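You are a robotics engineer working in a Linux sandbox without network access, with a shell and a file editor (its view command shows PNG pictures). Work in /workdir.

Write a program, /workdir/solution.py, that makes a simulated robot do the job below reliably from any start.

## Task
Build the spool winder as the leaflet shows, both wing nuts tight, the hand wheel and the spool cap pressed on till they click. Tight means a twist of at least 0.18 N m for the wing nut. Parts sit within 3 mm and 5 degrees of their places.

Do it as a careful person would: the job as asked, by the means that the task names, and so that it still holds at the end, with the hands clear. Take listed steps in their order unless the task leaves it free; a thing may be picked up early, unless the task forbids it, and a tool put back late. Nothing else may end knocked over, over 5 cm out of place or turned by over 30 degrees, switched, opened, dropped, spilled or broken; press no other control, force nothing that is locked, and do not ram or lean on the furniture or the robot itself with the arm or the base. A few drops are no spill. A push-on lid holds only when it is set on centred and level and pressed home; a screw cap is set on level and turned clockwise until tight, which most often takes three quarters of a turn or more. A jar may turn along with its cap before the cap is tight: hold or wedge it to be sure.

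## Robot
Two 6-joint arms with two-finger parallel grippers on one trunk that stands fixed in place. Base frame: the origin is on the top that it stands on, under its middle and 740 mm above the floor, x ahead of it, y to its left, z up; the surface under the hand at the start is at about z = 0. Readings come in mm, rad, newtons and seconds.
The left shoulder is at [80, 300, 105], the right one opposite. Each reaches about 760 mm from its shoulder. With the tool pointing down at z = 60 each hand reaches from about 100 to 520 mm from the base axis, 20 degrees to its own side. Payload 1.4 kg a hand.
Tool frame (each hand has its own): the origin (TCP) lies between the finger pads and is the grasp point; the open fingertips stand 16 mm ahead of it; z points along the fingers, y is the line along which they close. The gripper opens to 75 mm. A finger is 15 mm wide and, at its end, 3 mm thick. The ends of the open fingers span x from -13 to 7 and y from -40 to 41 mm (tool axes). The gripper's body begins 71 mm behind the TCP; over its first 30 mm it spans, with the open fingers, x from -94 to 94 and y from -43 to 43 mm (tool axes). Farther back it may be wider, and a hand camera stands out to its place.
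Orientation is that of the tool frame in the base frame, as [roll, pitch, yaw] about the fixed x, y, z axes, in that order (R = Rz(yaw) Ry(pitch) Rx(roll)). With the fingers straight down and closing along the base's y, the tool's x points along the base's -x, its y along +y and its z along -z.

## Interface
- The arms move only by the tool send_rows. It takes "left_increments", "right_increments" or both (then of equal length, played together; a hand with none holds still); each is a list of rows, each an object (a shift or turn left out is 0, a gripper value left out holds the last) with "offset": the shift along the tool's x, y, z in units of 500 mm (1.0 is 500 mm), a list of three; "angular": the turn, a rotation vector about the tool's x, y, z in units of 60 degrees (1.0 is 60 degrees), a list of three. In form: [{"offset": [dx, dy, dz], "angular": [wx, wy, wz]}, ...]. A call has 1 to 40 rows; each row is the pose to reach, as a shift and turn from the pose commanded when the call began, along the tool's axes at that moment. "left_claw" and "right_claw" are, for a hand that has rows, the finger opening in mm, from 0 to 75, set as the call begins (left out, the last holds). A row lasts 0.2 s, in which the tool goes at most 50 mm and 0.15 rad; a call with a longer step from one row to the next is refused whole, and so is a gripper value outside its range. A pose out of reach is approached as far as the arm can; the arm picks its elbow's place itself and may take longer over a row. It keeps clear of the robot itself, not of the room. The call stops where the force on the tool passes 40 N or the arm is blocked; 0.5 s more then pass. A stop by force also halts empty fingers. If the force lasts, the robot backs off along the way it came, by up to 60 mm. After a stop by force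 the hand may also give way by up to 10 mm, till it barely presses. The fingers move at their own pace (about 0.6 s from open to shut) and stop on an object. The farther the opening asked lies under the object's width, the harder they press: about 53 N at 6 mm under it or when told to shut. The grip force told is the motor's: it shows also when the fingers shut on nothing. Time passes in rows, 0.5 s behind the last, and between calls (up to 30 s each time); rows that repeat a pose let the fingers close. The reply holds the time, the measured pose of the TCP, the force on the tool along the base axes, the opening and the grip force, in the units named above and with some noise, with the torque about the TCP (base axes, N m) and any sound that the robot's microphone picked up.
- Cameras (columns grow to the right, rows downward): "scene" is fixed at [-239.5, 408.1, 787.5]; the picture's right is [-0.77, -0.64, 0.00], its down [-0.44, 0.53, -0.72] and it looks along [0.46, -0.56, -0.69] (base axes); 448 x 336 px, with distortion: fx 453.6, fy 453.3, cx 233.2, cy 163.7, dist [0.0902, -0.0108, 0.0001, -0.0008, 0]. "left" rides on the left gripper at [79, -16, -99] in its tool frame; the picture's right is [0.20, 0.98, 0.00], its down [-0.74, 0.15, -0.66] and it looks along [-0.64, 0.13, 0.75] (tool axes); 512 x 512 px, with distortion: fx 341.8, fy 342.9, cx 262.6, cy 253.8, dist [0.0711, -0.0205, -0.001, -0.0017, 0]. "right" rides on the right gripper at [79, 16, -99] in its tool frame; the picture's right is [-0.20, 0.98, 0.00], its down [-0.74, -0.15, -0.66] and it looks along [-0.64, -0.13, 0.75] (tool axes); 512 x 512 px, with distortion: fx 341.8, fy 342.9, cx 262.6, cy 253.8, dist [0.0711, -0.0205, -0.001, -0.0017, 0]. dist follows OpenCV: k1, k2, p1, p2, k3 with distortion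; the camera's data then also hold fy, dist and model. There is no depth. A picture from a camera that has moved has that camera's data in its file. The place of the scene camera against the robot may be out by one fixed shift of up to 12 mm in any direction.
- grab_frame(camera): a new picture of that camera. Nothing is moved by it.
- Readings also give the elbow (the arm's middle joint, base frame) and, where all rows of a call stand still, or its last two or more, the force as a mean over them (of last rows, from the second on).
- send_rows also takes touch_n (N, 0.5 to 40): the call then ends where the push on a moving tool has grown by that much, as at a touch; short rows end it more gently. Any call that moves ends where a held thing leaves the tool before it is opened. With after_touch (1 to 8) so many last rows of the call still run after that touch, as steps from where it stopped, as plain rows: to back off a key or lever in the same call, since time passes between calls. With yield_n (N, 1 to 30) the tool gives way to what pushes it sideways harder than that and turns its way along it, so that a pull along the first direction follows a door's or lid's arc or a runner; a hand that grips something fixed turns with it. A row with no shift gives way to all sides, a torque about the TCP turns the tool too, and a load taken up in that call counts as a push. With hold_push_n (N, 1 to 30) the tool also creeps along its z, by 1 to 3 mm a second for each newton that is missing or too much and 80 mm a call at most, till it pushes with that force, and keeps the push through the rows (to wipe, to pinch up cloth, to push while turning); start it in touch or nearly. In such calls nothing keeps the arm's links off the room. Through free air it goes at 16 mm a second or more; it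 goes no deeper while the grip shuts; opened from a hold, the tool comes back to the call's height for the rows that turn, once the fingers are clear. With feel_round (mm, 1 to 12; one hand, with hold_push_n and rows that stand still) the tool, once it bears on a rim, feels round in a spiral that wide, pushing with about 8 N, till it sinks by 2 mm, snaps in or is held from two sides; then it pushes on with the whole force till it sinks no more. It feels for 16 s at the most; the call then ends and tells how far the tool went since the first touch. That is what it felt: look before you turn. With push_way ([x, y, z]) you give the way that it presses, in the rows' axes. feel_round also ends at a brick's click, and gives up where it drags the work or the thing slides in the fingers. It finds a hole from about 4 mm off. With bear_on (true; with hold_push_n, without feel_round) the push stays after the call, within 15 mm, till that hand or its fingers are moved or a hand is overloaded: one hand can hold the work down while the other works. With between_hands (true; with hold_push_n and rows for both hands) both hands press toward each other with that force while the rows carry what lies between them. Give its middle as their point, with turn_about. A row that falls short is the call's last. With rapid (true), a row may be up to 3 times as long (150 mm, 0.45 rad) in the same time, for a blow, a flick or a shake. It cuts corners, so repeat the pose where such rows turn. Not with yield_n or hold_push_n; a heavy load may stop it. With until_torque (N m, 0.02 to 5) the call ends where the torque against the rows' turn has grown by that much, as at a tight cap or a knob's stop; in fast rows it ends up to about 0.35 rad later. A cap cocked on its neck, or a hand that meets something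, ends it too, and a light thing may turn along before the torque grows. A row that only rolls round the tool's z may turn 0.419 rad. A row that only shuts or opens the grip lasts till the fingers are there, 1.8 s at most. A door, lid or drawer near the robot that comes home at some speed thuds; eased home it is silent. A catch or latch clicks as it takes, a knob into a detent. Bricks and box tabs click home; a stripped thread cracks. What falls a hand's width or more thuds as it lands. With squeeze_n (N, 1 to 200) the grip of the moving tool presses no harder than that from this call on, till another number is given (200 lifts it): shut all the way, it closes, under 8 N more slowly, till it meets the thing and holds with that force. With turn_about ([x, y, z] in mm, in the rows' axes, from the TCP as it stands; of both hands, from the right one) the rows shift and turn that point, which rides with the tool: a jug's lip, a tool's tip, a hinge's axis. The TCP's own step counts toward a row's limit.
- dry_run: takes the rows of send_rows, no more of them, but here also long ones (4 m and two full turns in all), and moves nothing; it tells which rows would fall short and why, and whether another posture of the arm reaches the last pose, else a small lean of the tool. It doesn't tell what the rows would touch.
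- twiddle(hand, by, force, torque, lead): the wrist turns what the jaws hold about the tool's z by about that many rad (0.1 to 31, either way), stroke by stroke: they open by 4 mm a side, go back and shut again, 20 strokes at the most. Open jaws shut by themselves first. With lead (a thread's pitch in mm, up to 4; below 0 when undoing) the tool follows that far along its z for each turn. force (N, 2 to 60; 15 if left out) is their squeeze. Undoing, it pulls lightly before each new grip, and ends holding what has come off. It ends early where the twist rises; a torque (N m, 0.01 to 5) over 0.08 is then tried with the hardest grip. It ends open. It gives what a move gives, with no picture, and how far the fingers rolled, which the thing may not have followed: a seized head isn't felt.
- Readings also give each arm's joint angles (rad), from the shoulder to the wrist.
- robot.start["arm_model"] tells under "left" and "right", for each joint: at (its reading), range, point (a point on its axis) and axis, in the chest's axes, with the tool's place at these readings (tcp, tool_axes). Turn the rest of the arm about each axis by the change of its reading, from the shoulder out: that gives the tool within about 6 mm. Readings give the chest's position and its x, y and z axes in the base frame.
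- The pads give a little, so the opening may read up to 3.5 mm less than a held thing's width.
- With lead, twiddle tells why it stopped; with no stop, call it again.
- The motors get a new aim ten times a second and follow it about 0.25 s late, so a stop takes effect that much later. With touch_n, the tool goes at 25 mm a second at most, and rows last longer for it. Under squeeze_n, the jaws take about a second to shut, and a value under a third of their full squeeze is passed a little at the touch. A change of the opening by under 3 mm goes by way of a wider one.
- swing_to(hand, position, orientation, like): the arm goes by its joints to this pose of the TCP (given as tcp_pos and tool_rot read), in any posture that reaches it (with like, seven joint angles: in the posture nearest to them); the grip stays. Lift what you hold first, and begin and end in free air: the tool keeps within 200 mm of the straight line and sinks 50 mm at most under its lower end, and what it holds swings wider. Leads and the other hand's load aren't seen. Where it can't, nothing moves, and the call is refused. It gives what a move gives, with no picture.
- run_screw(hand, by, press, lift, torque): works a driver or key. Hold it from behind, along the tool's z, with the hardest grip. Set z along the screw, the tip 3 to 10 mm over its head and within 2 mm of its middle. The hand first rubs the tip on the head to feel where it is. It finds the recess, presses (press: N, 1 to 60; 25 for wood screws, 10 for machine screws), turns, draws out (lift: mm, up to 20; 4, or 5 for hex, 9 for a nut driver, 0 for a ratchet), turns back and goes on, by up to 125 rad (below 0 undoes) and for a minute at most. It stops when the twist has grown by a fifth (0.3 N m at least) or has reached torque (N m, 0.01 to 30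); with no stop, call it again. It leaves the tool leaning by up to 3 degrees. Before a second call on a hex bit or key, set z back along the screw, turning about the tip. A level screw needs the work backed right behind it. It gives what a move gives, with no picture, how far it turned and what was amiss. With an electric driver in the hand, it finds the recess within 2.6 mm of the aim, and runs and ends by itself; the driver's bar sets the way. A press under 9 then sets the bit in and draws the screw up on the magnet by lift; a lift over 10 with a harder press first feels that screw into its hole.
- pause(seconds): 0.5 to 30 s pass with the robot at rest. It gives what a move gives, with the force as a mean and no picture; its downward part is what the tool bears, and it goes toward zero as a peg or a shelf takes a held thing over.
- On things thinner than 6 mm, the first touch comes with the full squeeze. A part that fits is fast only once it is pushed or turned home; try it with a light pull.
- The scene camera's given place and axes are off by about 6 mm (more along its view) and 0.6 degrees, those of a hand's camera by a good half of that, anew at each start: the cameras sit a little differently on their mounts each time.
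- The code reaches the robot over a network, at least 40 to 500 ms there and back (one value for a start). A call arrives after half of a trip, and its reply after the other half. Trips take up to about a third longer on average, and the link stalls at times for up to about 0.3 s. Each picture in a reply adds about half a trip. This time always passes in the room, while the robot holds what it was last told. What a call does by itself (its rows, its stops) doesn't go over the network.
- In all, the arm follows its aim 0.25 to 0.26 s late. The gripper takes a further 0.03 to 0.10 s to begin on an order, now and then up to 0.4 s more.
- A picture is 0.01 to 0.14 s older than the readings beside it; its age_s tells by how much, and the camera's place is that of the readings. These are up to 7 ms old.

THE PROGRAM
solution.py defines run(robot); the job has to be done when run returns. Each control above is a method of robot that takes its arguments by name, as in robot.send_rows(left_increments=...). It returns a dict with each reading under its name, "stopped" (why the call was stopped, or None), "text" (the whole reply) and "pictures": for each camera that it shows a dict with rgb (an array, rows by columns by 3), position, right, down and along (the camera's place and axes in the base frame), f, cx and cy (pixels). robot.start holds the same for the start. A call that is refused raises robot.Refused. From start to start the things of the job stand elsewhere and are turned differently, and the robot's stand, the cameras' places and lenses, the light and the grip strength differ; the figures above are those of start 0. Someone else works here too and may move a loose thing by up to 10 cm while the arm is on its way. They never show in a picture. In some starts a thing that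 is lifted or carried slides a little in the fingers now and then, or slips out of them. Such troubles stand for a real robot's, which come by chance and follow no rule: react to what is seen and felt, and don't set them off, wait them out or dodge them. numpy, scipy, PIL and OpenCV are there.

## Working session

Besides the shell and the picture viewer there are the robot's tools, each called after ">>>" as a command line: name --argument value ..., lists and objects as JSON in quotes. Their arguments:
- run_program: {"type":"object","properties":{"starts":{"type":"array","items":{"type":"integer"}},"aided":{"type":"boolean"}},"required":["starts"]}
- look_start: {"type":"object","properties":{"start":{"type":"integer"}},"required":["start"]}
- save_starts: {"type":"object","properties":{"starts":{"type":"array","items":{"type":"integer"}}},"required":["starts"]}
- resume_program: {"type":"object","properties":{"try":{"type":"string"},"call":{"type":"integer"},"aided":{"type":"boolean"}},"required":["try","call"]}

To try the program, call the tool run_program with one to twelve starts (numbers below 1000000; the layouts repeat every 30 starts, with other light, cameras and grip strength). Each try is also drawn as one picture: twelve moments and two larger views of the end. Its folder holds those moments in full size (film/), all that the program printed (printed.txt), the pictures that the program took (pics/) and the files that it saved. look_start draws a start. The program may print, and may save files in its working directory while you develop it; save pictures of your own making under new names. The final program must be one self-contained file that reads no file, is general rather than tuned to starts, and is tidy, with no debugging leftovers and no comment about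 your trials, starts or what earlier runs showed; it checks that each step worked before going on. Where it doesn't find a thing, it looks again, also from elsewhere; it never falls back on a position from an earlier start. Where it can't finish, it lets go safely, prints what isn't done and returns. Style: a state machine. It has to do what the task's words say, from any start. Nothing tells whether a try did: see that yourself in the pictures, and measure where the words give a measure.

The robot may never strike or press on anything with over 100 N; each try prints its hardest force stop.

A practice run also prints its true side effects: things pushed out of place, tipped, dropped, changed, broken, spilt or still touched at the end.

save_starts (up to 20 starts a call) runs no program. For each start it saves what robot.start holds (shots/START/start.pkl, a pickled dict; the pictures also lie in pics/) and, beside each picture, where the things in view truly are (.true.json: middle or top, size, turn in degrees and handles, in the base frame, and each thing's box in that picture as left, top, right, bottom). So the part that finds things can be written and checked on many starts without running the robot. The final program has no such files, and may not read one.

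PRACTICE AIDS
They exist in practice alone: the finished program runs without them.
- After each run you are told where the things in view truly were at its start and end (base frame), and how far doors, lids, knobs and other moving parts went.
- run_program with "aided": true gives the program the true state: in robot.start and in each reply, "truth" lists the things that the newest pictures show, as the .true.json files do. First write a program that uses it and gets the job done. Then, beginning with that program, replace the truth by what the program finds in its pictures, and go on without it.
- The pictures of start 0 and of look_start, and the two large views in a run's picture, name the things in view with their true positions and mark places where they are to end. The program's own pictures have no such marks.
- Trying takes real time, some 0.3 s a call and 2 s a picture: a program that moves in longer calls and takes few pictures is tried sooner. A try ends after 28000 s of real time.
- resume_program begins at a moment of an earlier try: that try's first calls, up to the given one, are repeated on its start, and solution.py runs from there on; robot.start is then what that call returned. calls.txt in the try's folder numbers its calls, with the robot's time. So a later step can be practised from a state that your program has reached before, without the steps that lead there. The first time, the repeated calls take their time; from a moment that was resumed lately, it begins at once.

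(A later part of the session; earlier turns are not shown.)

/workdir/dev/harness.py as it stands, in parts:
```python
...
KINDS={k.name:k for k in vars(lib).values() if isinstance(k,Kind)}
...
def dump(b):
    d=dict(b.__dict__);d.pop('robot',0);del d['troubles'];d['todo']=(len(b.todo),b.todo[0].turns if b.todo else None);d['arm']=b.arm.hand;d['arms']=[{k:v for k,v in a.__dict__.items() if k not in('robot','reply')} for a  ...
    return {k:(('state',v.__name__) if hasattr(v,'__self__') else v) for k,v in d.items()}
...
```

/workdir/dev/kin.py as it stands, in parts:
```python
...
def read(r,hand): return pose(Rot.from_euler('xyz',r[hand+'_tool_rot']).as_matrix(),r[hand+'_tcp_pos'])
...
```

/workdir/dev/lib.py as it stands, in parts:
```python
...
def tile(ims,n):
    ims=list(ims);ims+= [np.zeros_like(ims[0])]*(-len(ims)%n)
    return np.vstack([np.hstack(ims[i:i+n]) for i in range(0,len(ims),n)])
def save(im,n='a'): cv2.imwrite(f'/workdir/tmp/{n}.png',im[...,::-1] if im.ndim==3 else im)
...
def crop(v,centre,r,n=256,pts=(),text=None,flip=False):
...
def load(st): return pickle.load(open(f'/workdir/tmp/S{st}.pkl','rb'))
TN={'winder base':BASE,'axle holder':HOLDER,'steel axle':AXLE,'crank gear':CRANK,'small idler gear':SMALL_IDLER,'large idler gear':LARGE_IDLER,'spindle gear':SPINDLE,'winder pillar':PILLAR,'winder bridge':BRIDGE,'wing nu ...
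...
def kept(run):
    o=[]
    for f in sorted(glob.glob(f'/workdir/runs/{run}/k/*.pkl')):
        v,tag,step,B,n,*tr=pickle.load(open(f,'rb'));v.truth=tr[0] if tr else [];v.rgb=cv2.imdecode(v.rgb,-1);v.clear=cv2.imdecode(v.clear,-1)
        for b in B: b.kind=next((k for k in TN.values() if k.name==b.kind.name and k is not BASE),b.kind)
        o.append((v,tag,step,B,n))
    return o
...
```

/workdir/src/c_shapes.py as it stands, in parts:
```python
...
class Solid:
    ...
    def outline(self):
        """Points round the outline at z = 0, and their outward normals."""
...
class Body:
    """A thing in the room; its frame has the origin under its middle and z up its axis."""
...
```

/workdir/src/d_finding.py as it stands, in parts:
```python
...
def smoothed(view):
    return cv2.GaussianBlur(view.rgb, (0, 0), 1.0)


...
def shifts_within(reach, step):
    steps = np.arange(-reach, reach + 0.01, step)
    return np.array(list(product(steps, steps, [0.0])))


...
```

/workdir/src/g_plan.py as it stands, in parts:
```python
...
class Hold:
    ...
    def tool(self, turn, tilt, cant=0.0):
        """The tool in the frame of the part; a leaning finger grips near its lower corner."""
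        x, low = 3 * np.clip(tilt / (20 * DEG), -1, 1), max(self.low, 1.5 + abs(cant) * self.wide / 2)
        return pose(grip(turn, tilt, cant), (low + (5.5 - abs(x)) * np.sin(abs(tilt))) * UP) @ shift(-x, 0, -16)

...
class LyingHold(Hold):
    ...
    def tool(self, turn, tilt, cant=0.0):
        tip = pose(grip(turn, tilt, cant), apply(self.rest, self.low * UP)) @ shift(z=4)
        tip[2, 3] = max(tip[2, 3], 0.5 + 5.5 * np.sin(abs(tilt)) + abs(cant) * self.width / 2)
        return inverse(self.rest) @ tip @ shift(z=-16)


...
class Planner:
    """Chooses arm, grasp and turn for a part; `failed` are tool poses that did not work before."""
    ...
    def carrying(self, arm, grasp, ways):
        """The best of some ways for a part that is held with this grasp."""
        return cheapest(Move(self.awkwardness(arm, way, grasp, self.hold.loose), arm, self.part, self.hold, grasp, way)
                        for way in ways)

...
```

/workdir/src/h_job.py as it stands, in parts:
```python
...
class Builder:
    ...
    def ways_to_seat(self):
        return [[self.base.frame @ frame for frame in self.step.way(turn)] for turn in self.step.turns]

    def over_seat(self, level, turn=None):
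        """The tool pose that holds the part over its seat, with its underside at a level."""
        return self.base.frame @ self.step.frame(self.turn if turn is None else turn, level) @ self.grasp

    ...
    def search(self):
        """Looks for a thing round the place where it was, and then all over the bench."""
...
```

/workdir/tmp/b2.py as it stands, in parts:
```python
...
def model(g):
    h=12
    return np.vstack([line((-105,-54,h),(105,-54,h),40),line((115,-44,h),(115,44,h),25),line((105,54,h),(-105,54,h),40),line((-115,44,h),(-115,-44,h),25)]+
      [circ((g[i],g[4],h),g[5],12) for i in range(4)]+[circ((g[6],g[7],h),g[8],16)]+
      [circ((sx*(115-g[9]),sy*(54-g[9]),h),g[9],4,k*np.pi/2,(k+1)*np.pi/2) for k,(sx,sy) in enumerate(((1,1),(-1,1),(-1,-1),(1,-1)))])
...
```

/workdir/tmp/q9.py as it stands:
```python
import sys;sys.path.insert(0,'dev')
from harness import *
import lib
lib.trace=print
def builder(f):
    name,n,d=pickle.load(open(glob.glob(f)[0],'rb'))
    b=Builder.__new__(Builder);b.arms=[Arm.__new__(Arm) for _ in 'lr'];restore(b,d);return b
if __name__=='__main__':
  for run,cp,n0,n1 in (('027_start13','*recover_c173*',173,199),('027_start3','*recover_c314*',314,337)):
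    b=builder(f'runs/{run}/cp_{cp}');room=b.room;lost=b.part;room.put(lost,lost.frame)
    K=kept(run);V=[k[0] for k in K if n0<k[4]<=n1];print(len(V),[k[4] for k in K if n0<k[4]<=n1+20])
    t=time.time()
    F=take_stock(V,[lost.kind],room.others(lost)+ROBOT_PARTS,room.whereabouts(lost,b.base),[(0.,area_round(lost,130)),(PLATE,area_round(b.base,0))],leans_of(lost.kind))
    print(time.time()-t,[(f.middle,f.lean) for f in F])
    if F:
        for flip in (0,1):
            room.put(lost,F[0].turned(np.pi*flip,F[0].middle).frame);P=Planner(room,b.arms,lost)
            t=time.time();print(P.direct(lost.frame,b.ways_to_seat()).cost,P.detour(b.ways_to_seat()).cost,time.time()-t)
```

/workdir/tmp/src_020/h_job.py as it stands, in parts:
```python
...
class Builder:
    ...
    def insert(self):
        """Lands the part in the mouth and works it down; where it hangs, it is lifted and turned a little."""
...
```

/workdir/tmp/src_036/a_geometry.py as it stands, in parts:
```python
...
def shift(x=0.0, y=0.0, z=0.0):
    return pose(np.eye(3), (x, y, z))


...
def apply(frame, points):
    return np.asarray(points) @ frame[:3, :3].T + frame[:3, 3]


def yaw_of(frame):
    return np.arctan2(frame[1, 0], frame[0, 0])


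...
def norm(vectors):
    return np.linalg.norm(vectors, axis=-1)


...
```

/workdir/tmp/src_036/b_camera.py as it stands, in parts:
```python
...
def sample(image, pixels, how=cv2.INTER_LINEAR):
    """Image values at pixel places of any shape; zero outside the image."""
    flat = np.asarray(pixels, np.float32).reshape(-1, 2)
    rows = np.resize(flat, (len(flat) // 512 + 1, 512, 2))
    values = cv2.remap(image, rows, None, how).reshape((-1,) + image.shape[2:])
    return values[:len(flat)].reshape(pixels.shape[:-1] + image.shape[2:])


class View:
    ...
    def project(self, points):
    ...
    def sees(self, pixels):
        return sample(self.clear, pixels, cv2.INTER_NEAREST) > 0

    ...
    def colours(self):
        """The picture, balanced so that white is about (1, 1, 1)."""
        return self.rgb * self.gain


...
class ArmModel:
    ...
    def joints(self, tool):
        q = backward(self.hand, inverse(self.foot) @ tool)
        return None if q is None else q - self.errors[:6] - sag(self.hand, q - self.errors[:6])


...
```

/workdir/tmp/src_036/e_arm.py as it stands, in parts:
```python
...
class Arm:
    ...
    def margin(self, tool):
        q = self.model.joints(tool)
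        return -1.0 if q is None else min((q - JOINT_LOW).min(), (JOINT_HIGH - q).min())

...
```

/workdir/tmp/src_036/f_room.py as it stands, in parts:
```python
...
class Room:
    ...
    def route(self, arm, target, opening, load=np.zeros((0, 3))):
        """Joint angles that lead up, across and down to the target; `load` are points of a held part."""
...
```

View /workdir/tmp/a.png

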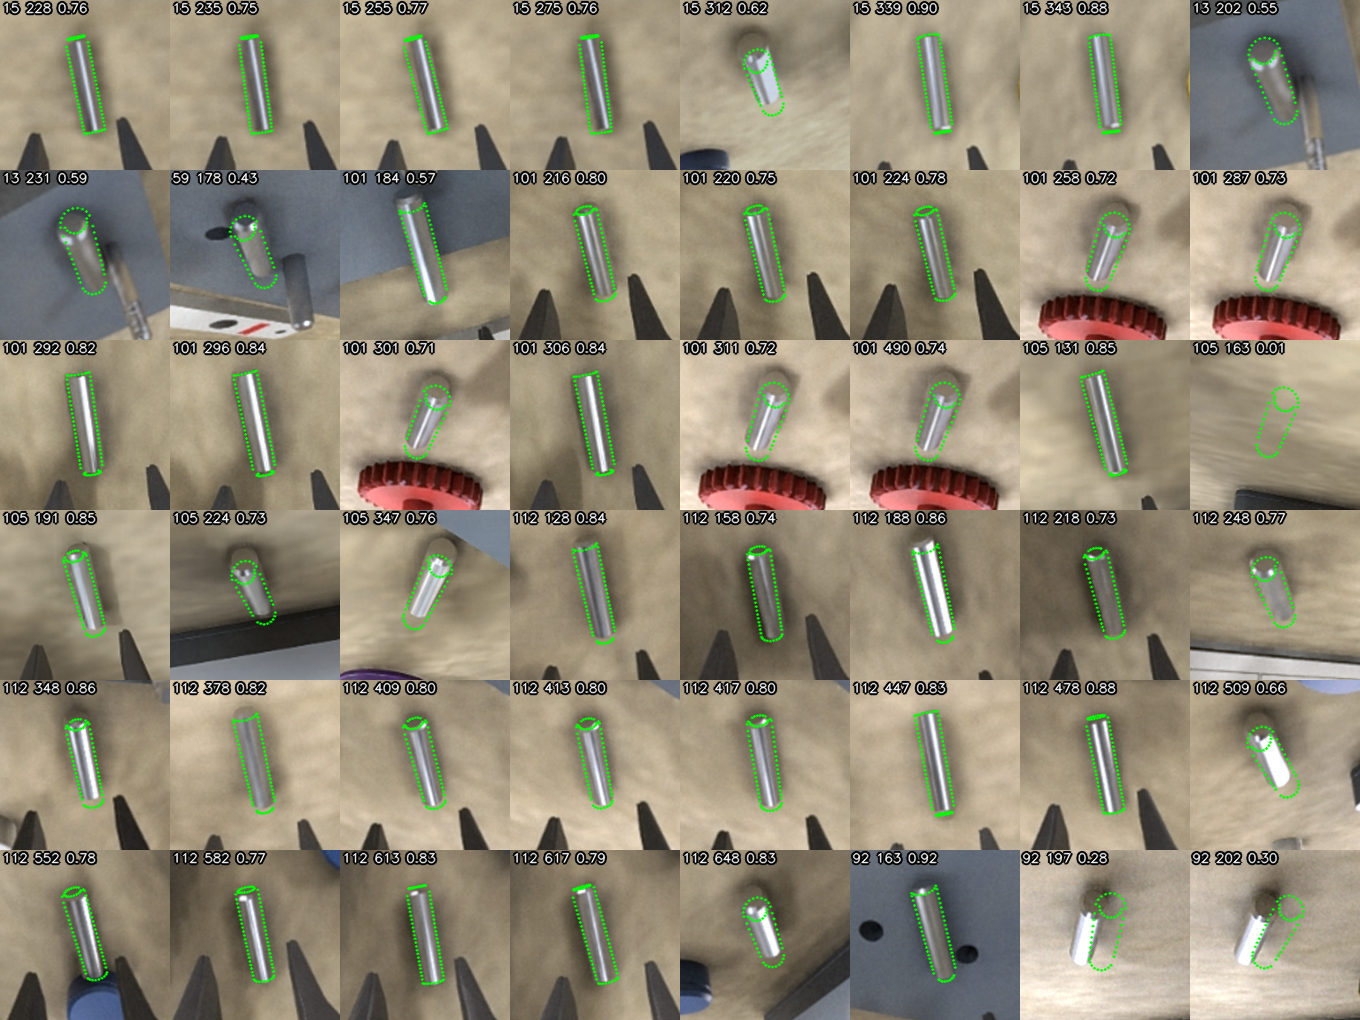

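```bash
cd /workdir && grep -H 'left the tool\|slipped out' runs/*/printed.txt runs/*/out.txt 2>/dev/null | grep -v '!!' | cut -c1-110 | head -30; cat > tmp/z6.py <<'E'
import sys;sys.path.insert(0,'dev')
from lib import *
ims=[]
for run,n0,name in (('038_start118',482,'winder bridge'),('038_start91',950,'winder bridge'),('038_start101',900,'large idler gear'),('038_start112',700,'steel axle')):
    K=[k for k in kept(run) if k[4]>n0]
    T=[t for k in K for t in k[0].truth if t['name']==name and (name!='steel axle' or t['tilt']>20 or t['centre'][1]<-330)]
    print(run,T[-1]['centre'],T[-1]['tilt'],T[-1]['yaw'])
    P=np.array(T[-1]['centre']);K=[k for k in K if k[0].sees(k[0].project(P[None]))[0]]
    K.sort(key=lambda k:norm(k[0].project(P)-(256,180)))
    ims+=[crop(k[0],P,190,330,text=f'{run} {k[4]}') for k in K[:2]]
save(tile(ims,4))
E
python3 tmp/z6.py; grep 'SETBACK\|found\|DROP\|==' runs/038_start112/out.txt | sed -n '/ 648 /,$p' | head -5;  grep 'SETBACK\|found\|DROP\|==' runs/038_start112/out.txt | awk '$1>640' | head -8 | cut -c1-130
```

```text
runs/020_start13/printed.txt:carry: stopped in row 9 (right hand): the held thing left the tool; the commanded
runs/020_start21/printed.txt:carry: stopped in row 8 (left hand): the held thing left the tool; the commanded 
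runs/027_start13/printed.txt:carry: stopped in row 19 (right hand): the held thing left the tool; the commande
runs/027_start15/printed.txt:carry: stopped in row 9 (right hand): the held thing left the tool; the commanded
runs/033_start59/printed.txt:carry: stopped in row 16 (right hand): the held thing left the tool; the commande
runs/036_start68/printed.txt:carry: stopped in row 9 (left hand): the held thing left the tool; the commanded 
runs/037_start4002/printed.txt:carry: stopped in row 13 (right hand): the held thing left the tool; the comman
runs/038_start90/printed.txt:carry: stopped in row 19 (right hand): the held thing left the tool; the commande
runs/020_start13/out.txt: 126   220 SETBACK carry stopped in row 9 (right hand): the held thing left the tool;
runs/020_start21/out.txt: 210   402 SETBACK carry stopped in row 8 (left hand): the held thing left the tool; 
runs/027_start13/out.txt: 145   245 SETBACK carry stopped in row 19 (right hand): the held thing left the tool
runs/027_start15/out.txt: 203   312 SETBACK carry stopped in row 9 (right hand): the held thing left the tool;
runs/033_start59/out.txt: 118   165 SETBACK carry stopped in row 16 (right hand): the held thing left the tool
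runs/036_start68/out.txt: 394   609 SETBACK carry stopped in row 9 (left hand): the held thing left the tool; 
runs/038_start90/out.txt: 138   223 SETBACK carry stopped in row 19 (right hand): the held thing left the tool
038_start118 [403.0, -14.0, 4.0] 0 -92.0
038_start91 [370.0, -32.0, 4.0] 0 -91.0
038_start101 [444.0, -291.0, 16.0] 0 -150.0
038_start112 [357.0, -274.0, 21.0] 180 77.0
 643  1704 found axle [ 255.55 -312.39    3.9 ] lean 90 moved [-2.95  2.33  0.  ]
 644  1726 == axle right [ 255.55 -312.39    3.9 ] lean 90 cost 3.8 tilt 46 -44 turn 164 FERRY [ 250. -300.]
 656  1762 == axle right [ 250. -300.    0.] lean 0 cost 0.3 tilt 10 10 turn 135 
 680  1799 == axle right [ 248.94 -514.16    4.  ] lean 0 cost 0.3 tilt 10 10 turn -150 
 684  1806 SETBACK approach the axle is not where it was
 706  1836 found axle [ 389.81 -560.73    3.9 ] lean 90 moved [141.38 -47.8   -0.1 ]
 707  1854 SETBACK choose there is no way to take the axle to its seat
 855  2111 found axle [ 215.67 -661.13    3.9 ] lean 90 moved [-174.14 -100.41    0.  ]
```

View /workdir/tmp/a.png

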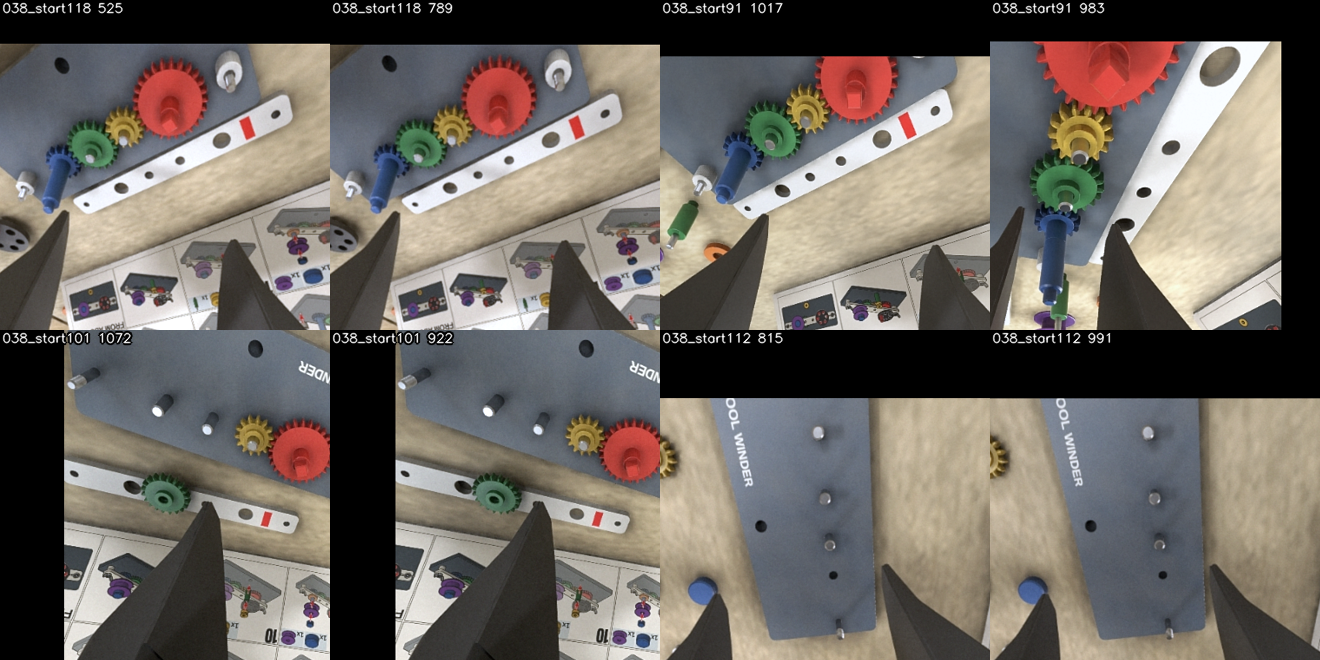

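```bash
cd /workdir && awk '$1==684' runs/038_start112/out.txt | cut -c1-140; grep -h 'seen axle \[' runs/03[3-8]*/out.txt | grep -v 'turn [1-9]' | awk '{print $NF}' | sort -n | head -30 | tr '\n' ' '; cat > tmp/z7.py <<'E'
import sys;sys.path.insert(0,'dev')
from lib import *
# for every close-up of the holder: how do full and empty holes score?
D=[]
for d in sorted(glob.glob('runs/03[3-8]_start*')):
  run=d[5:]
  if not os.path.exists(d+'/k/000.pkl'): continue
  K=[]
  for f in sorted(glob.glob(d+'/k/*.pkl')):
    v,tag,step,B,n,tr=pickle.load(open(f,'rb'))
    if step>3: break
    if tag=='approach' and B[0].kind.name=='axle holder':
        v.rgb=cv2.imdecode(v.rgb,-1);v.clear=cv2.imdecode(v.clear,-1);v.truth=tr
        D.append((run,n,v,B[0].frame))
pickle.dump(D,open('tmp/holders.pkl','wb'));print(len(D))
ims=[]
for run,n,v,f in D:
    if run=='038_start112' and n==684: ims.append(np.clip(v.colours()*230,0,255).astype('u1'))
K=[k for k in kept('038_start103') if k[4]<130 and k[1]=='search']
ims+=[np.clip(k[0].colours()*230,0,255).astype('u1') for k in K[:5]]
save(tile(ims,3))
E
python3 tmp/z7.py
```

```text
 684  1806 seen axle holder [-0.29  1.21 -0.  ] turn 0.2 0.96
 684  1806 seen axle [0. 0. 0.] turn 0.0 0.45
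 684  1806 SETBACK approach the axle is not where it was
0.02 0.34 0.36 0.42 0.45 0.47 0.49 0.49 0.51 0.52 0.52 0.53 0.53 0.55 0.56 0.56 0.57 0.57 0.57 0.57 0.57 0.57 0.58 0.58 0.59 0.59 0.6 0.6 0.61 0.61 139
```

View /workdir/tmp/a.png

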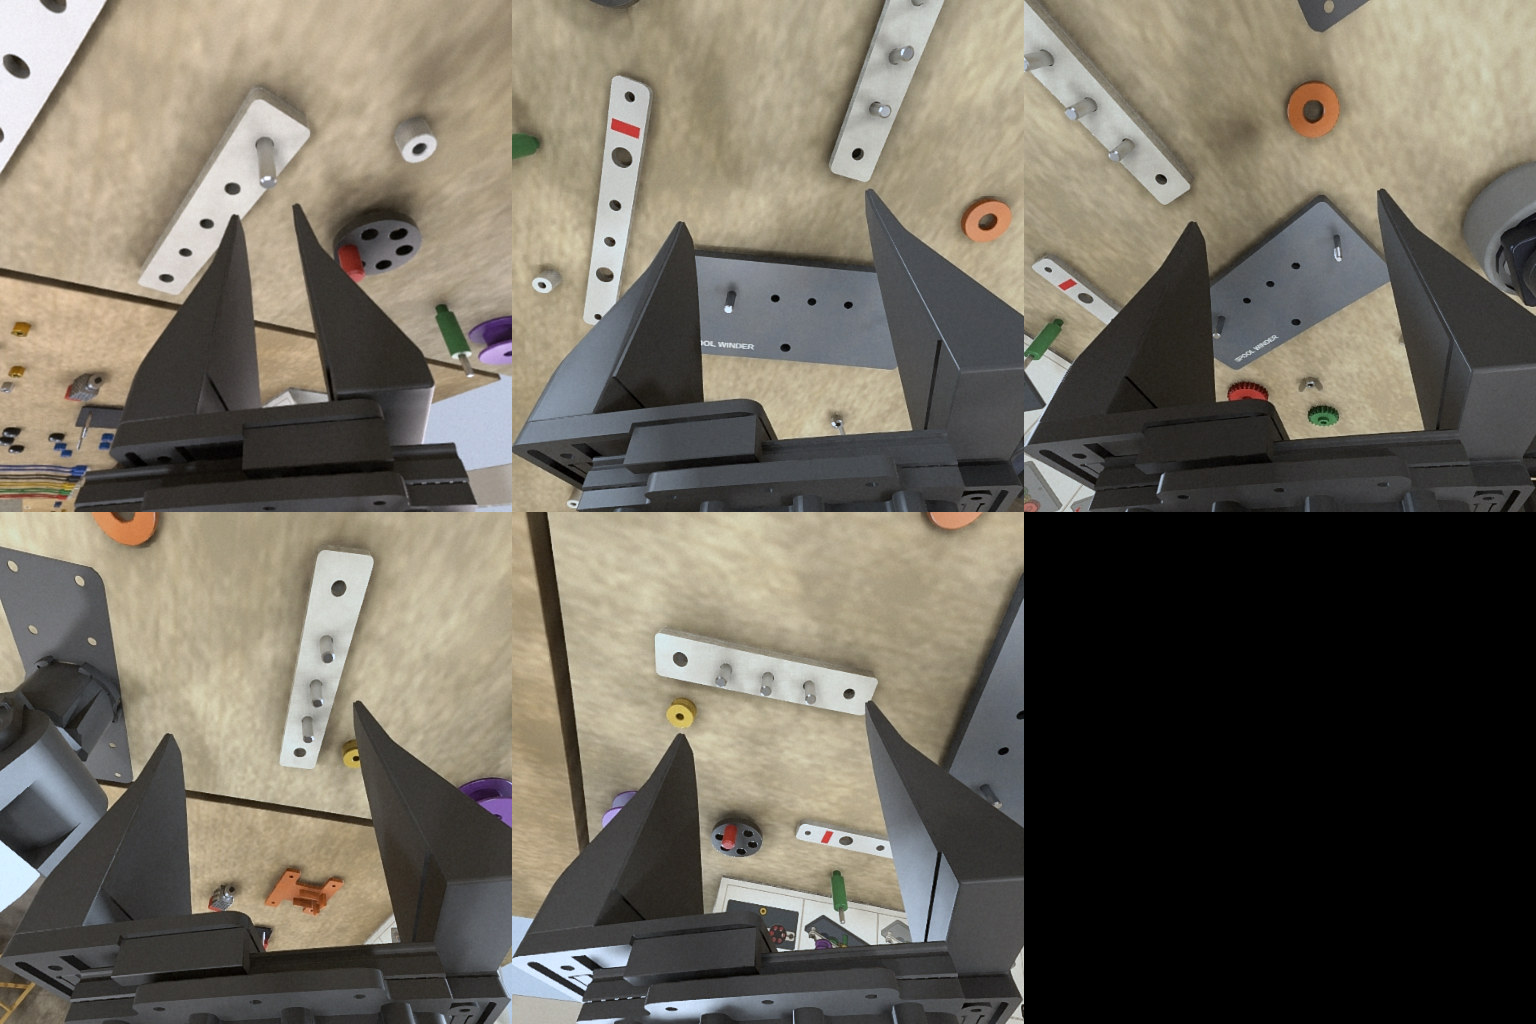

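```bash
cd /workdir && cat > tmp/z8.py <<'E'
import sys;sys.path.insert(0,'dev')
from harness import *
D=pickle.load(open('tmp/holders.pkl','rb'))
if not os.path.exists('tmp/holders2.pkl'):
  E=[]
  for run in sorted({d[0] for d in D}):
    H=[d for d in D if d[0]==run];cnt=0
    for f in sorted(glob.glob(f'runs/{run}/k/*.pkl')):
        v,tag,step,B,n,tr=pickle.load(open(f,'rb'))
        if step>3 or cnt>14: break
        if tag=='search':
            fr=min(H,key=lambda h:abs(h[1]-n))[3]
            v.rgb=cv2.imdecode(v.rgb,-1);v.clear=cv2.imdecode(v.clear,-1);v.truth=tr
            if v.sees(v.project(apply(fr,[(x,0,14) for x in HOLDER_X]))).any(): E.append((run,n,v,fr));cnt+=1
  pickle.dump(E,open('tmp/holders2.pkl','wb'))
E=pickle.load(open('tmp/holders2.pkl','rb'))
def shade(view,frame):
    rings=view.project(apply(frame,np.multiply.outer((0.6,2.0),AXLE.solids[0].outline()[0])))
    if not view.sees(rings).all(): return None
    a,b=sample(smoothed(view),rings)[...,1]+1.0
    return np.median(a)/np.median(b), np.percentile(a,75)/np.percentile(b,10)
for name,S in (('close',D),('far',E)):
  R=[];ims=[]
  for run,n,v,f in S:
    h=Body(HOLDER,f)
    if name=='far':
        f,sh=fit(v,h,(3,3,0,0,0,.02),search=shifts_within(5,.5));h=Body(HOLDER,f)
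        if sh<.5: continue
    for x in HOLDER_X+(SPARE_HOLE_X,):
        s=shade(v,f@shift(x,0,14))
        if s is None: continue
        a=Body(AXLE,f@shift(x,0,4))
        full=any(t['name']=='steel axle' and norm(np.array(t['centre'])-a.middle)<9 for t in v.truth)
        R.append((full,*s,fit(v,a,(.5,.5,.3,.02,.02,0),[h])[1],norm(v.eye-a.place)))
        if (full and s[1]<.9) or (not full and s[1]>.7): ims.append(crop(v,apply(a.frame,10*UP),40,128,text=f'{full} {s[1]:.2f}'))
  R=np.array(R)
  for full in (0,1):
    r=R[R[:,0]==full];print(name,'full',full,len(r))
    for i in (1,2,3): print('   ',np.percentile(r[:,i],[0,1,5,50,95,99,100]))
  if ims: save(tile(ims[:40],10),'a' if name=='close' else 'b')
E
python3 tmp/z8.py
```

```text
close full 0 271
    [0.15 0.15 0.2  0.28 0.38 0.41 0.43]
    [0.18 0.18 0.22 0.32 0.44 0.49 0.53]
    [0.04 0.06 0.08 0.18 0.28 0.32 0.34]
close full 1 312
    [0.56 0.58 0.62 0.72 0.82 0.87 0.9 ]
    [0.83 0.84 0.87 0.94 1.02 1.11 1.42]
    [0.39 0.49 0.53 0.66 0.75 0.79 0.85]
far full 0 234
    [0.14 0.15 0.17 0.32 0.55 0.63 0.65]
    [0.19 0.23 0.26 0.36 0.82 0.94 0.99]
    [0.04 0.09 0.14 0.24 0.38 0.54 0.57]
far full 1 173
    [0.52 0.57 0.61 0.69 0.78 0.84 0.9 ]
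    [0.76 0.77 0.81 0.89 1.04 1.26 1.53]
    [0.27 0.36 0.47 0.69 0.83 0.88 0.91]
```

View /workdir/tmp/b.png

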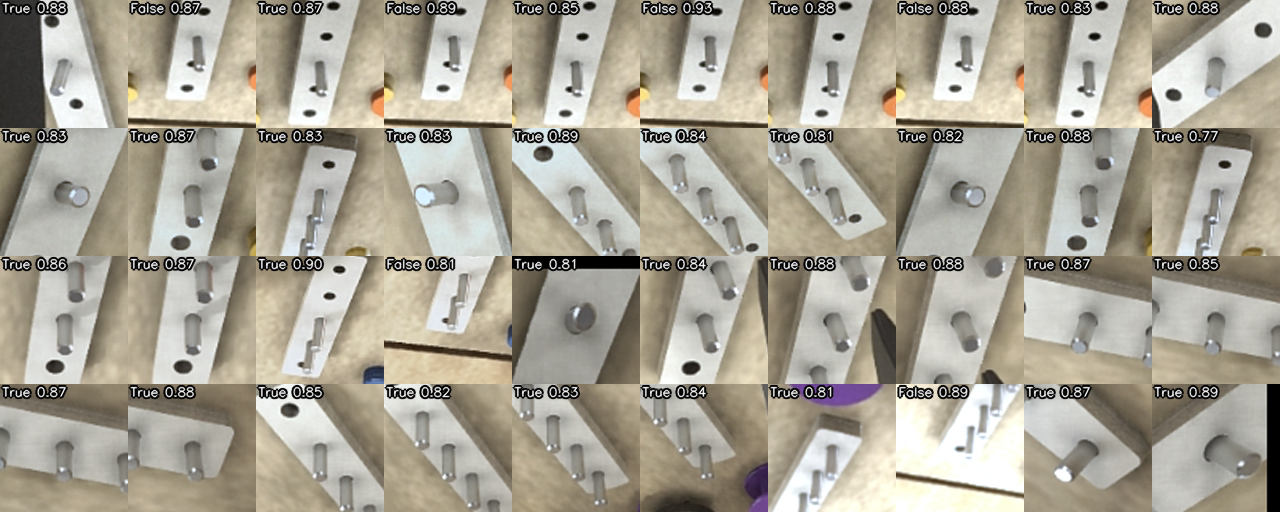

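```bash
cd /workdir && sed -n '/^JOINT_LOW\|^ROOT/,$p' src/a_geometry.py | head -90; ls runs/038_start105 | grep 'c36\|c37' ; cat > tmp/z9.py <<'E'
import sys;sys.path.insert(0,'tmp')
from q9 import *
for c in ('c363','c366','c368'):
    b=builder(f'runs/038_start105/cp_*recover_{c}*');a=b.arm
    print(c,a.q,a.aim,a.adrift,a.margin(a.tool),a.model.joints(a.tool),a.tool[:3,3],b.spot, b.turn)
    try: b.room.route(a,b.over_seat(b.step.mouth+HOVER),6.5,b.load())
    except Exception: print(traceback.format_exc()[-700:])
E
python3 tmp/z9.py; grep -h -B4 'verify the fingers missed' runs/038*/out.txt | grep 'on seat' | awk '{print $NF}' | tr '\n' ' '
```

```text
ROOT = {hand: np.array([60.0, 300.0 * side, 0.0]) for hand, side in SIDE.items()}
JOINT_LOW = np.array([-2.583, -1.536, 0.35, -1.536, 0.035, -2.059])
JOINT_HIGH = np.array([3.019, 2.059, 3.054, 1.536, 3.107, 2.059])
FLANGE_TO_TOOL = pose(DOWN, (-44, 0, -166.25))
LINK_MASS = np.array([0.0, 1.4, 1.0, 0.45, 0.4, 0.7])
LINK_CENTRE = np.array([(0, 0, 0), (0, 0, 132), (122, 0, 55), (20, 0, -55), (0, 0, -35), (-15, 0, -85)])
GEAR_GIVE = np.array([0, 0.0005, 0.0005, 0.015, 0.015, 0])


def links(hand, q):
    """Frames of the six links, relative to the foot of the arm."""
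    side = SIDE[hand]
    frames = [pose(rz(-side * q[0]), (0, 0, 105))]
    for step in (pose(ry(q[1]), (20, 0, 0)),
                 pose(ry(q[2] - np.pi / 2), (0, 0, 264)),
                 pose(ry(q[3] - np.pi / 2), (245, 0, 60)),
                 pose(rx(side * (q[4] - np.pi / 2)), (0, 0, -74)),
                 pose(rz(side * q[5]))):
        frames.append(frames[-1] @ step)
    return np.array(frames)


def joint_axes(hand, frames):
    side = SIDE[hand]
    local = [(0, 0, -side), (0, 1, 0), (0, 1, 0), (0, 1, 0), (side, 0, 0), (0, 0, side)]
    return np.einsum("jab,jb->ja", frames[:, :3, :3], local)


def forward(hand, q):
    """Tool pose as the robot reckons it from its motors."""
    return shift(*ROOT[hand]) @ links(hand, q)[-1] @ FLANGE_TO_TOOL


def backward(hand, tool):
    """Joint angles for a tool pose, or None beyond the length of the arm."""
    side = SIDE[hand]
    flange = tool @ inverse(FLANGE_TO_TOOL)
    wrist = flange[:3, 3] - ROOT[hand] - 105 * UP
    bearing = np.arctan2(wrist[1], wrist[0])
    m = rz(-bearing) @ flange[:3, :3]
    pitch = np.arctan2(m[0, 2], m[2, 2])
    out = np.hypot(wrist[0], wrist[1]) - 20 + 74 * np.sin(pitch)
    high = wrist[2] + 74 * np.cos(pitch)
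    upper, fore = 264, np.hypot(245, 60)
    cosine = (out ** 2 + high ** 2 - upper ** 2 - fore ** 2) / (2 * upper * fore)
    if abs(cosine) > 1:
        return None
    bend = np.arccos(cosine)
    shoulder = np.arctan2(out, high) - np.arctan2(fore * np.sin(bend), upper + fore * cosine)
    elbow = bend + np.arctan2(60, 245)
    return np.array([-side * bearing, shoulder, elbow, pitch - shoulder - elbow + np.pi,
                     np.pi / 2 - side * np.arcsin(np.clip(m[1, 2], -1, 1)),
                     side * np.arctan2(m[1, 0], m[1, 1])])


def jacobian(hand, q):
    frames = links(hand, q)
    axes = joint_axes(hand, frames)
    arms = (frames[-1] @ FLANGE_TO_TOOL)[:3, 3] - frames[:, :3, 3]
    return np.vstack([np.cross(axes, arms).T, axes.T])


def sag(hand, q):
    """How far the weight of the arm turns each joint beyond its motor."""
    frames = links(hand, q)
    origins = frames[:, :3, 3]
    centres = np.einsum("jab,jb->ja", frames[:, :3, :3], LINK_CENTRE) + origins
    beyond = np.triu(np.ones((6, 6))) * LINK_MASS
    lever = beyond @ centres - beyond.sum(1)[:, None] * origins
    axes = joint_axes(hand, frames)
    return GEAR_GIVE * 0.00981 * (lever[:, 0] * axes[:, 1] - lever[:, 1] * axes[:, 0])


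def read_joints(reply, hand):
    """Joint angles, sharpened with the less noisy reading of the tool pose."""
    q = np.delete(reply[hand + "_joint angles"], 2)
    tool = forward(hand, q)
    turned = Rotation.from_euler("xyz", reply[hand + "_tool_rot"]).as_matrix() @ tool[:3, :3].T
    miss = np.r_[reply[hand + "_tcp_pos"] - tool[:3, 3], rotvec(turned)]
    weight = 1 / np.repeat([0.08, 0.001], 3)
    system = np.vstack([jacobian(hand, q) * weight[:, None], np.eye(6) / 0.0007])
    return q + np.linalg.lstsq(system, np.r_[miss * weight, np.zeros(6)], rcond=None)[0]


cp_03_recover_c363_t819.3.pkl
cp_03_recover_c366_t824.9.pkl
cp_03_recover_c367_t827.0.pkl
cp_03_recover_c368_t829.3.pkl
cp_03_recover_c369_t831.8.pkl
cp_03_recover_c370_t834.0.pkl
cp_03_recover_c371_t836.4.pkl
cp_03_recover_c372_t838.6.pkl
cp_03_recover_c373_t840.5.pkl
cp_03_recover_c374_t842.6.pkl
cp_03_recover_c375_t845.1.pkl
cp_03_recover_c376_t847.4.pkl
cp_03_recover_c377_t849.7.pkl
cp_03_recover_c378_t852.0.pkl
cp_03_recover_c379_t854.4.pkl
c363 [ 1.24  0.89  1.25  1.18  2.4  -1.31] [ 1.23  0.89  1.26  1.16  2.38 -1.3 ] False 0.35776206739695926 [ 1.24  0.89  1.25  1.18  2.4  -1.31] [346.07 -56.71  43.57] None 2.0943951023931953
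c366 [ 1.24  0.78  1.07  1.42  2.42 -1.28] [ 1.25  0.76  1.08  1.42  2.43 -1.28] False 0.11543500240443594 [ 1.24  0.78  1.07  1.42  2.42 -1.28] [344.51 -57.98 137.52] [[  -1.    0.    0.  350.]
 [  -0.   -1.    0. -150.]
 [   0.    0.    1.    0.]
 [   0.    0.    0.    1.]] 2.0943951023931953
c368 [ 1.24  0.78  1.04  1.44  2.42 -1.28] [ 1.24  0.78  1.05  1.44  2.42 -1.28] False 0.09439481054453558 [ 1.24  0.78  1.04  1.44  2.42 -1.28] [345.55 -58.5  144.21] [[  -1.    0.    0.  350.]
 [  -0.   -1.    0. -150.]
 [   0.    0.    1.    0.]
 [   0.    0.    0.    1.]] 2.0943951023931953
0.37 0.52 0.41 0.33 0.34 0.35 0.39 0.34 0.35 
```

```bash
cd /workdir && cat > tmp/z9.py <<'E'
import sys;sys.path.insert(0,'tmp')
from q9 import *
for c in ('c366','c368','c375'):
    b=builder(f'runs/038_start105/cp_*recover_{c}*');a=b.arm
    T=shift(z=HOVER)@b.spot@b.grasp
    print(c,b.spot[:3,3],yaw_of(b.spot),a.margin(T),a.model.joints(T),b.misses,len(b.failed))
    P=Planner(b.room,b.arms,b.part,b.failed);print(P.carrying(a,b.grasp,b.ways_to_seat()).cost)
    try: b.room.route(a,T,6.5,b.load())
    except Exception: print(traceback.format_exc()[-900:])
print(b.grasp)
E
python3 tmp/z9.py
```

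```text
c366 [ 350. -150.    0.] -3.141592653589793 -1.0 None 1 3
inf
most recent call last):
  File "/workdir/tmp/z9.py", line 8, in <module>
    try: b.room.route(a,T,6.5,b.load())
         ~~~~~~~~~~~~^^^^^^^^^^^^^^^^^^
  File "/workdir/src/f_room.py", line 130, in route
    start, end = (next(self.lofts(arm, tool, opening, load)) for tool in (arm.tool, target))
    ^^^^^^^^^^
  File "/workdir/src/f_room.py", line 130, in <genexpr>
    start, end = (next(self.lofts(arm, tool, opening, load)) for tool in (arm.tool, target))
                  ~~~~^^^^^^^^^^^^^^^^^^^^^^^^^^^^^^^^^^^^^^
  File "/workdir/src/f_room.py", line 113, in lofts
    out, own = (tool[:3, 3] - ROOT[arm.hand]) * (1, 1, 0), arm.own_clearance(arm.joints(tool), opening)
                                                                             ~~~~~~~~~~^^^^^^
  File "/workdir/src/e_arm.py", line 82, in joints
    raise NoWay("a pose is out of reach")
lib.NoWay: a pose is out of reach

c368 [ 350. -150.    0.] -3.141592653589793 -1.0 None 1 5
inf
most recent call last):
  File "/workdir/tmp/z9.py", line 8, in <module>
    try: b.room.route(a,T,6.5,b.load())
         ~~~~~~~~~~~~^^^^^^^^^^^^^^^^^^
  File "/workdir/src/f_room.py", line 130, in route
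    start, end = (next(self.lofts(arm, tool, opening, load)) for tool in (arm.tool, target))
    ^^^^^^^^^^
  File "/workdir/src/f_room.py", line 130, in <genexpr>
    start, end = (next(self.lofts(arm, tool, opening, load)) for tool in (arm.tool, target))
                  ~~~~^^^^^^^^^^^^^^^^^^^^^^^^^^^^^^^^^^^^^^
  File "/workdir/src/f_room.py", line 113, in lofts
    out, own = (tool[:3, 3] - ROOT[arm.hand]) * (1, 1, 0), arm.own_clearance(arm.joints(tool), opening)
                                                                             ~~~~~~~~~~^^^^^^
  File "/workdir/src/e_arm.py", line 82, in joints
    raise NoWay("a pose is out of reach")
lib.NoWay: a pose is out of reach

c375 [ 350. -150.    0.] -3.141592653589793 -1.0 None 1 12
inf
most recent call last):
  File "/workdir/tmp/z9.py", line 8, in <module>
    try: b.room.route(a,T,6.5,b.load())
         ~~~~~~~~~~~~^^^^^^^^^^^^^^^^^^
  File "/workdir/src/f_room.py", line 130, in route
    start, end = (next(self.lofts(arm, tool, opening, load)) for tool in (arm.tool, target))
    ^^^^^^^^^^
  File "/workdir/src/f_room.py", line 130, in <genexpr>
    start, end = (next(self.lofts(arm, tool, opening, load)) for tool in (arm.tool, target))
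                  ~~~~^^^^^^^^^^^^^^^^^^^^^^^^^^^^^^^^^^^^^^
  File "/workdir/src/f_room.py", line 113, in lofts
    out, own = (tool[:3, 3] - ROOT[arm.hand]) * (1, 1, 0), arm.own_clearance(arm.joints(tool), opening)
                                                                             ~~~~~~~~~~^^^^^^
  File "/workdir/src/e_arm.py", line 82, in joints
    raise NoWay("a pose is out of reach")
lib.NoWay: a pose is out of reach

[[  0.64   0.     0.77 -15.79]
 [ -0.    -1.     0.    -0.08]
 [  0.77  -0.    -0.64  30.43]
 [  0.     0.     0.     1.  ]]
```

```bash
cd /workdir && cp -r src tmp/src_038 && cat dev/ed.py && sed -n 1,85p src/a_geometry.py | grep -v '^$' | head -75; cat > tmp/y1.py <<'E'
import sys;sys.path.insert(0,'tmp')
from q9 import *
# dataset of first-phase searches
out=[]
for d in sorted(glob.glob('runs/03[2-8]_start*')):
  if not os.path.exists(d+'/out.txt'): continue
  L=open(d+'/out.txt').read().split('\n')
  ev=[(int(l.split()[0]),re.search(r'found (.*?) \[|search the (.*?) is nowhere',l)) for l in L if re.search(r' found |search the .* is nowhere',l)]
  if not ev: continue
  idx=[]
  for f in sorted(glob.glob(d+'/k/*.pkl')):
    v,tag,step,B,n,tr=pickle.load(open(f,'rb'));idx.append((f,tag,n,tr))
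  cps=sorted((int(re.search(r'_c(\d+)_',f).group(1)),f) for f in glob.glob(d+'/cp_*'))
  cnt={}
  for n,m in ev:
    name=m.group(1) or m.group(2);line=next(l for l in L if l.split() and l.split()[0]==str(n) and m.group(0) in l)
    prev=max([c for c,f in cps if c<n-1] or [0]);after=[f for c,f in cps if c>=n]
    V=[i for i in idx if i[1]=='search' and prev<i[2]<=n]
    if not after or not V: continue
    guess=None
    if m.group(1):
        a,b=[np.array(x.split(),float) for x in re.findall(r'\[(.*?)\]',line)];guess=a-b
    T=[t for i in V for t in i[3] if TN.get(t['name']) is KINDS[name]]
    key=(name,tuple(sorted({tuple(np.round(np.array(t['centre'])/20)) for t in T})))
    cnt[key]=cnt.get(key,0)+1
    if cnt[key]>1: continue
    out.append((d,n,name,after[0],[i[0] for i in V],guess,T))
pickle.dump(out,open('tmp/searches.pkl','wb'));print(len(out))
import collections;print(collections.Counter(o[2] for o in out))
E
python3 tmp/y1.py
```

```text
def sub(f,a,b,n=1):
    f=f if f.startswith('/') else '/workdir/src/'+f
    s=open(f).read();assert s.count(a)>=1,(f,a);assert n==0 or s.count(a)==1,('ambiguous',f,a);open(f,'w').write(s.replace(a,b))
"""Builds the spool winder of the leaflet with two soft arms and their hand cameras.
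The arms first calibrate themselves on the grain of the bench. Each part is then
found, picked up, measured in the fingers, lined up with its seat and pressed home.
Lengths are in mm, angles in rad, forces in N; poses are 4 x 4 matrices.
"""
import re
from contextlib import suppress
from dataclasses import dataclass, replace
from functools import cached_property, lru_cache
from itertools import islice, product
import cv2
import numpy as np
from scipy.spatial.transform import Rotation
# ---------------------------------------------------------------- geometry
UP = np.array([0.0, 0.0, 1.0])
DOWN = np.diag([-1.0, 1.0, -1.0])
DEG = np.pi / 180
def rot(vector):
    return cv2.Rodrigues(np.array(vector, float))[0]
def rotvec(matrix):
    return Rotation.from_matrix(matrix[:3, :3]).as_rotvec()
def rx(angle):
    c, s = np.cos(angle), np.sin(angle)
    return np.array([[1, 0, 0], [0, c, -s], [0, s, c]])
def ry(angle):
    c, s = np.cos(angle), np.sin(angle)
    return np.array([[c, 0, s], [0, 1, 0], [-s, 0, c]])
def rz(angle):
    c, s = np.cos(angle), np.sin(angle)
    return np.array([[c, -s, 0], [s, c, 0], [0, 0, 1]])
def pose(rotation, position=(0, 0, 0)):
    result = np.eye(4)
    result[:3, :3] = rotation
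    result[:3, 3] = position
    return result
def shift(x=0.0, y=0.0, z=0.0):
    return pose(np.eye(3), (x, y, z))
def upright(x, y, z=0.0, yaw=0.0):
    return pose(rz(yaw), (x, y, z))
def twist(six):
    return pose(rot(six[3:]), six[:3])
def inverse(frame):
    return np.linalg.inv(frame)
def apply(frame, points):
    return np.asarray(points) @ frame[:3, :3].T + frame[:3, 3]
def yaw_of(frame):
    return np.arctan2(frame[1, 0], frame[0, 0])
def wrap(angle, period=2 * np.pi):
    return (angle + period / 2) % period - period / 2
def ramp(value, low, high):
    return np.clip((value - low) / (high - low), 0, 1)
77
Counter({'axle': 32, 'small idler': 10, 'pillar': 7, 'wing nut': 5, 'bridge': 4, 'crank gear': 4, 'large idler': 3, 'spindle gear': 3, 'collar': 2, 'spool': 2, 'guide roller': 2, 'base': 1, 'spool cap': 1, 'guide post': 1})
```

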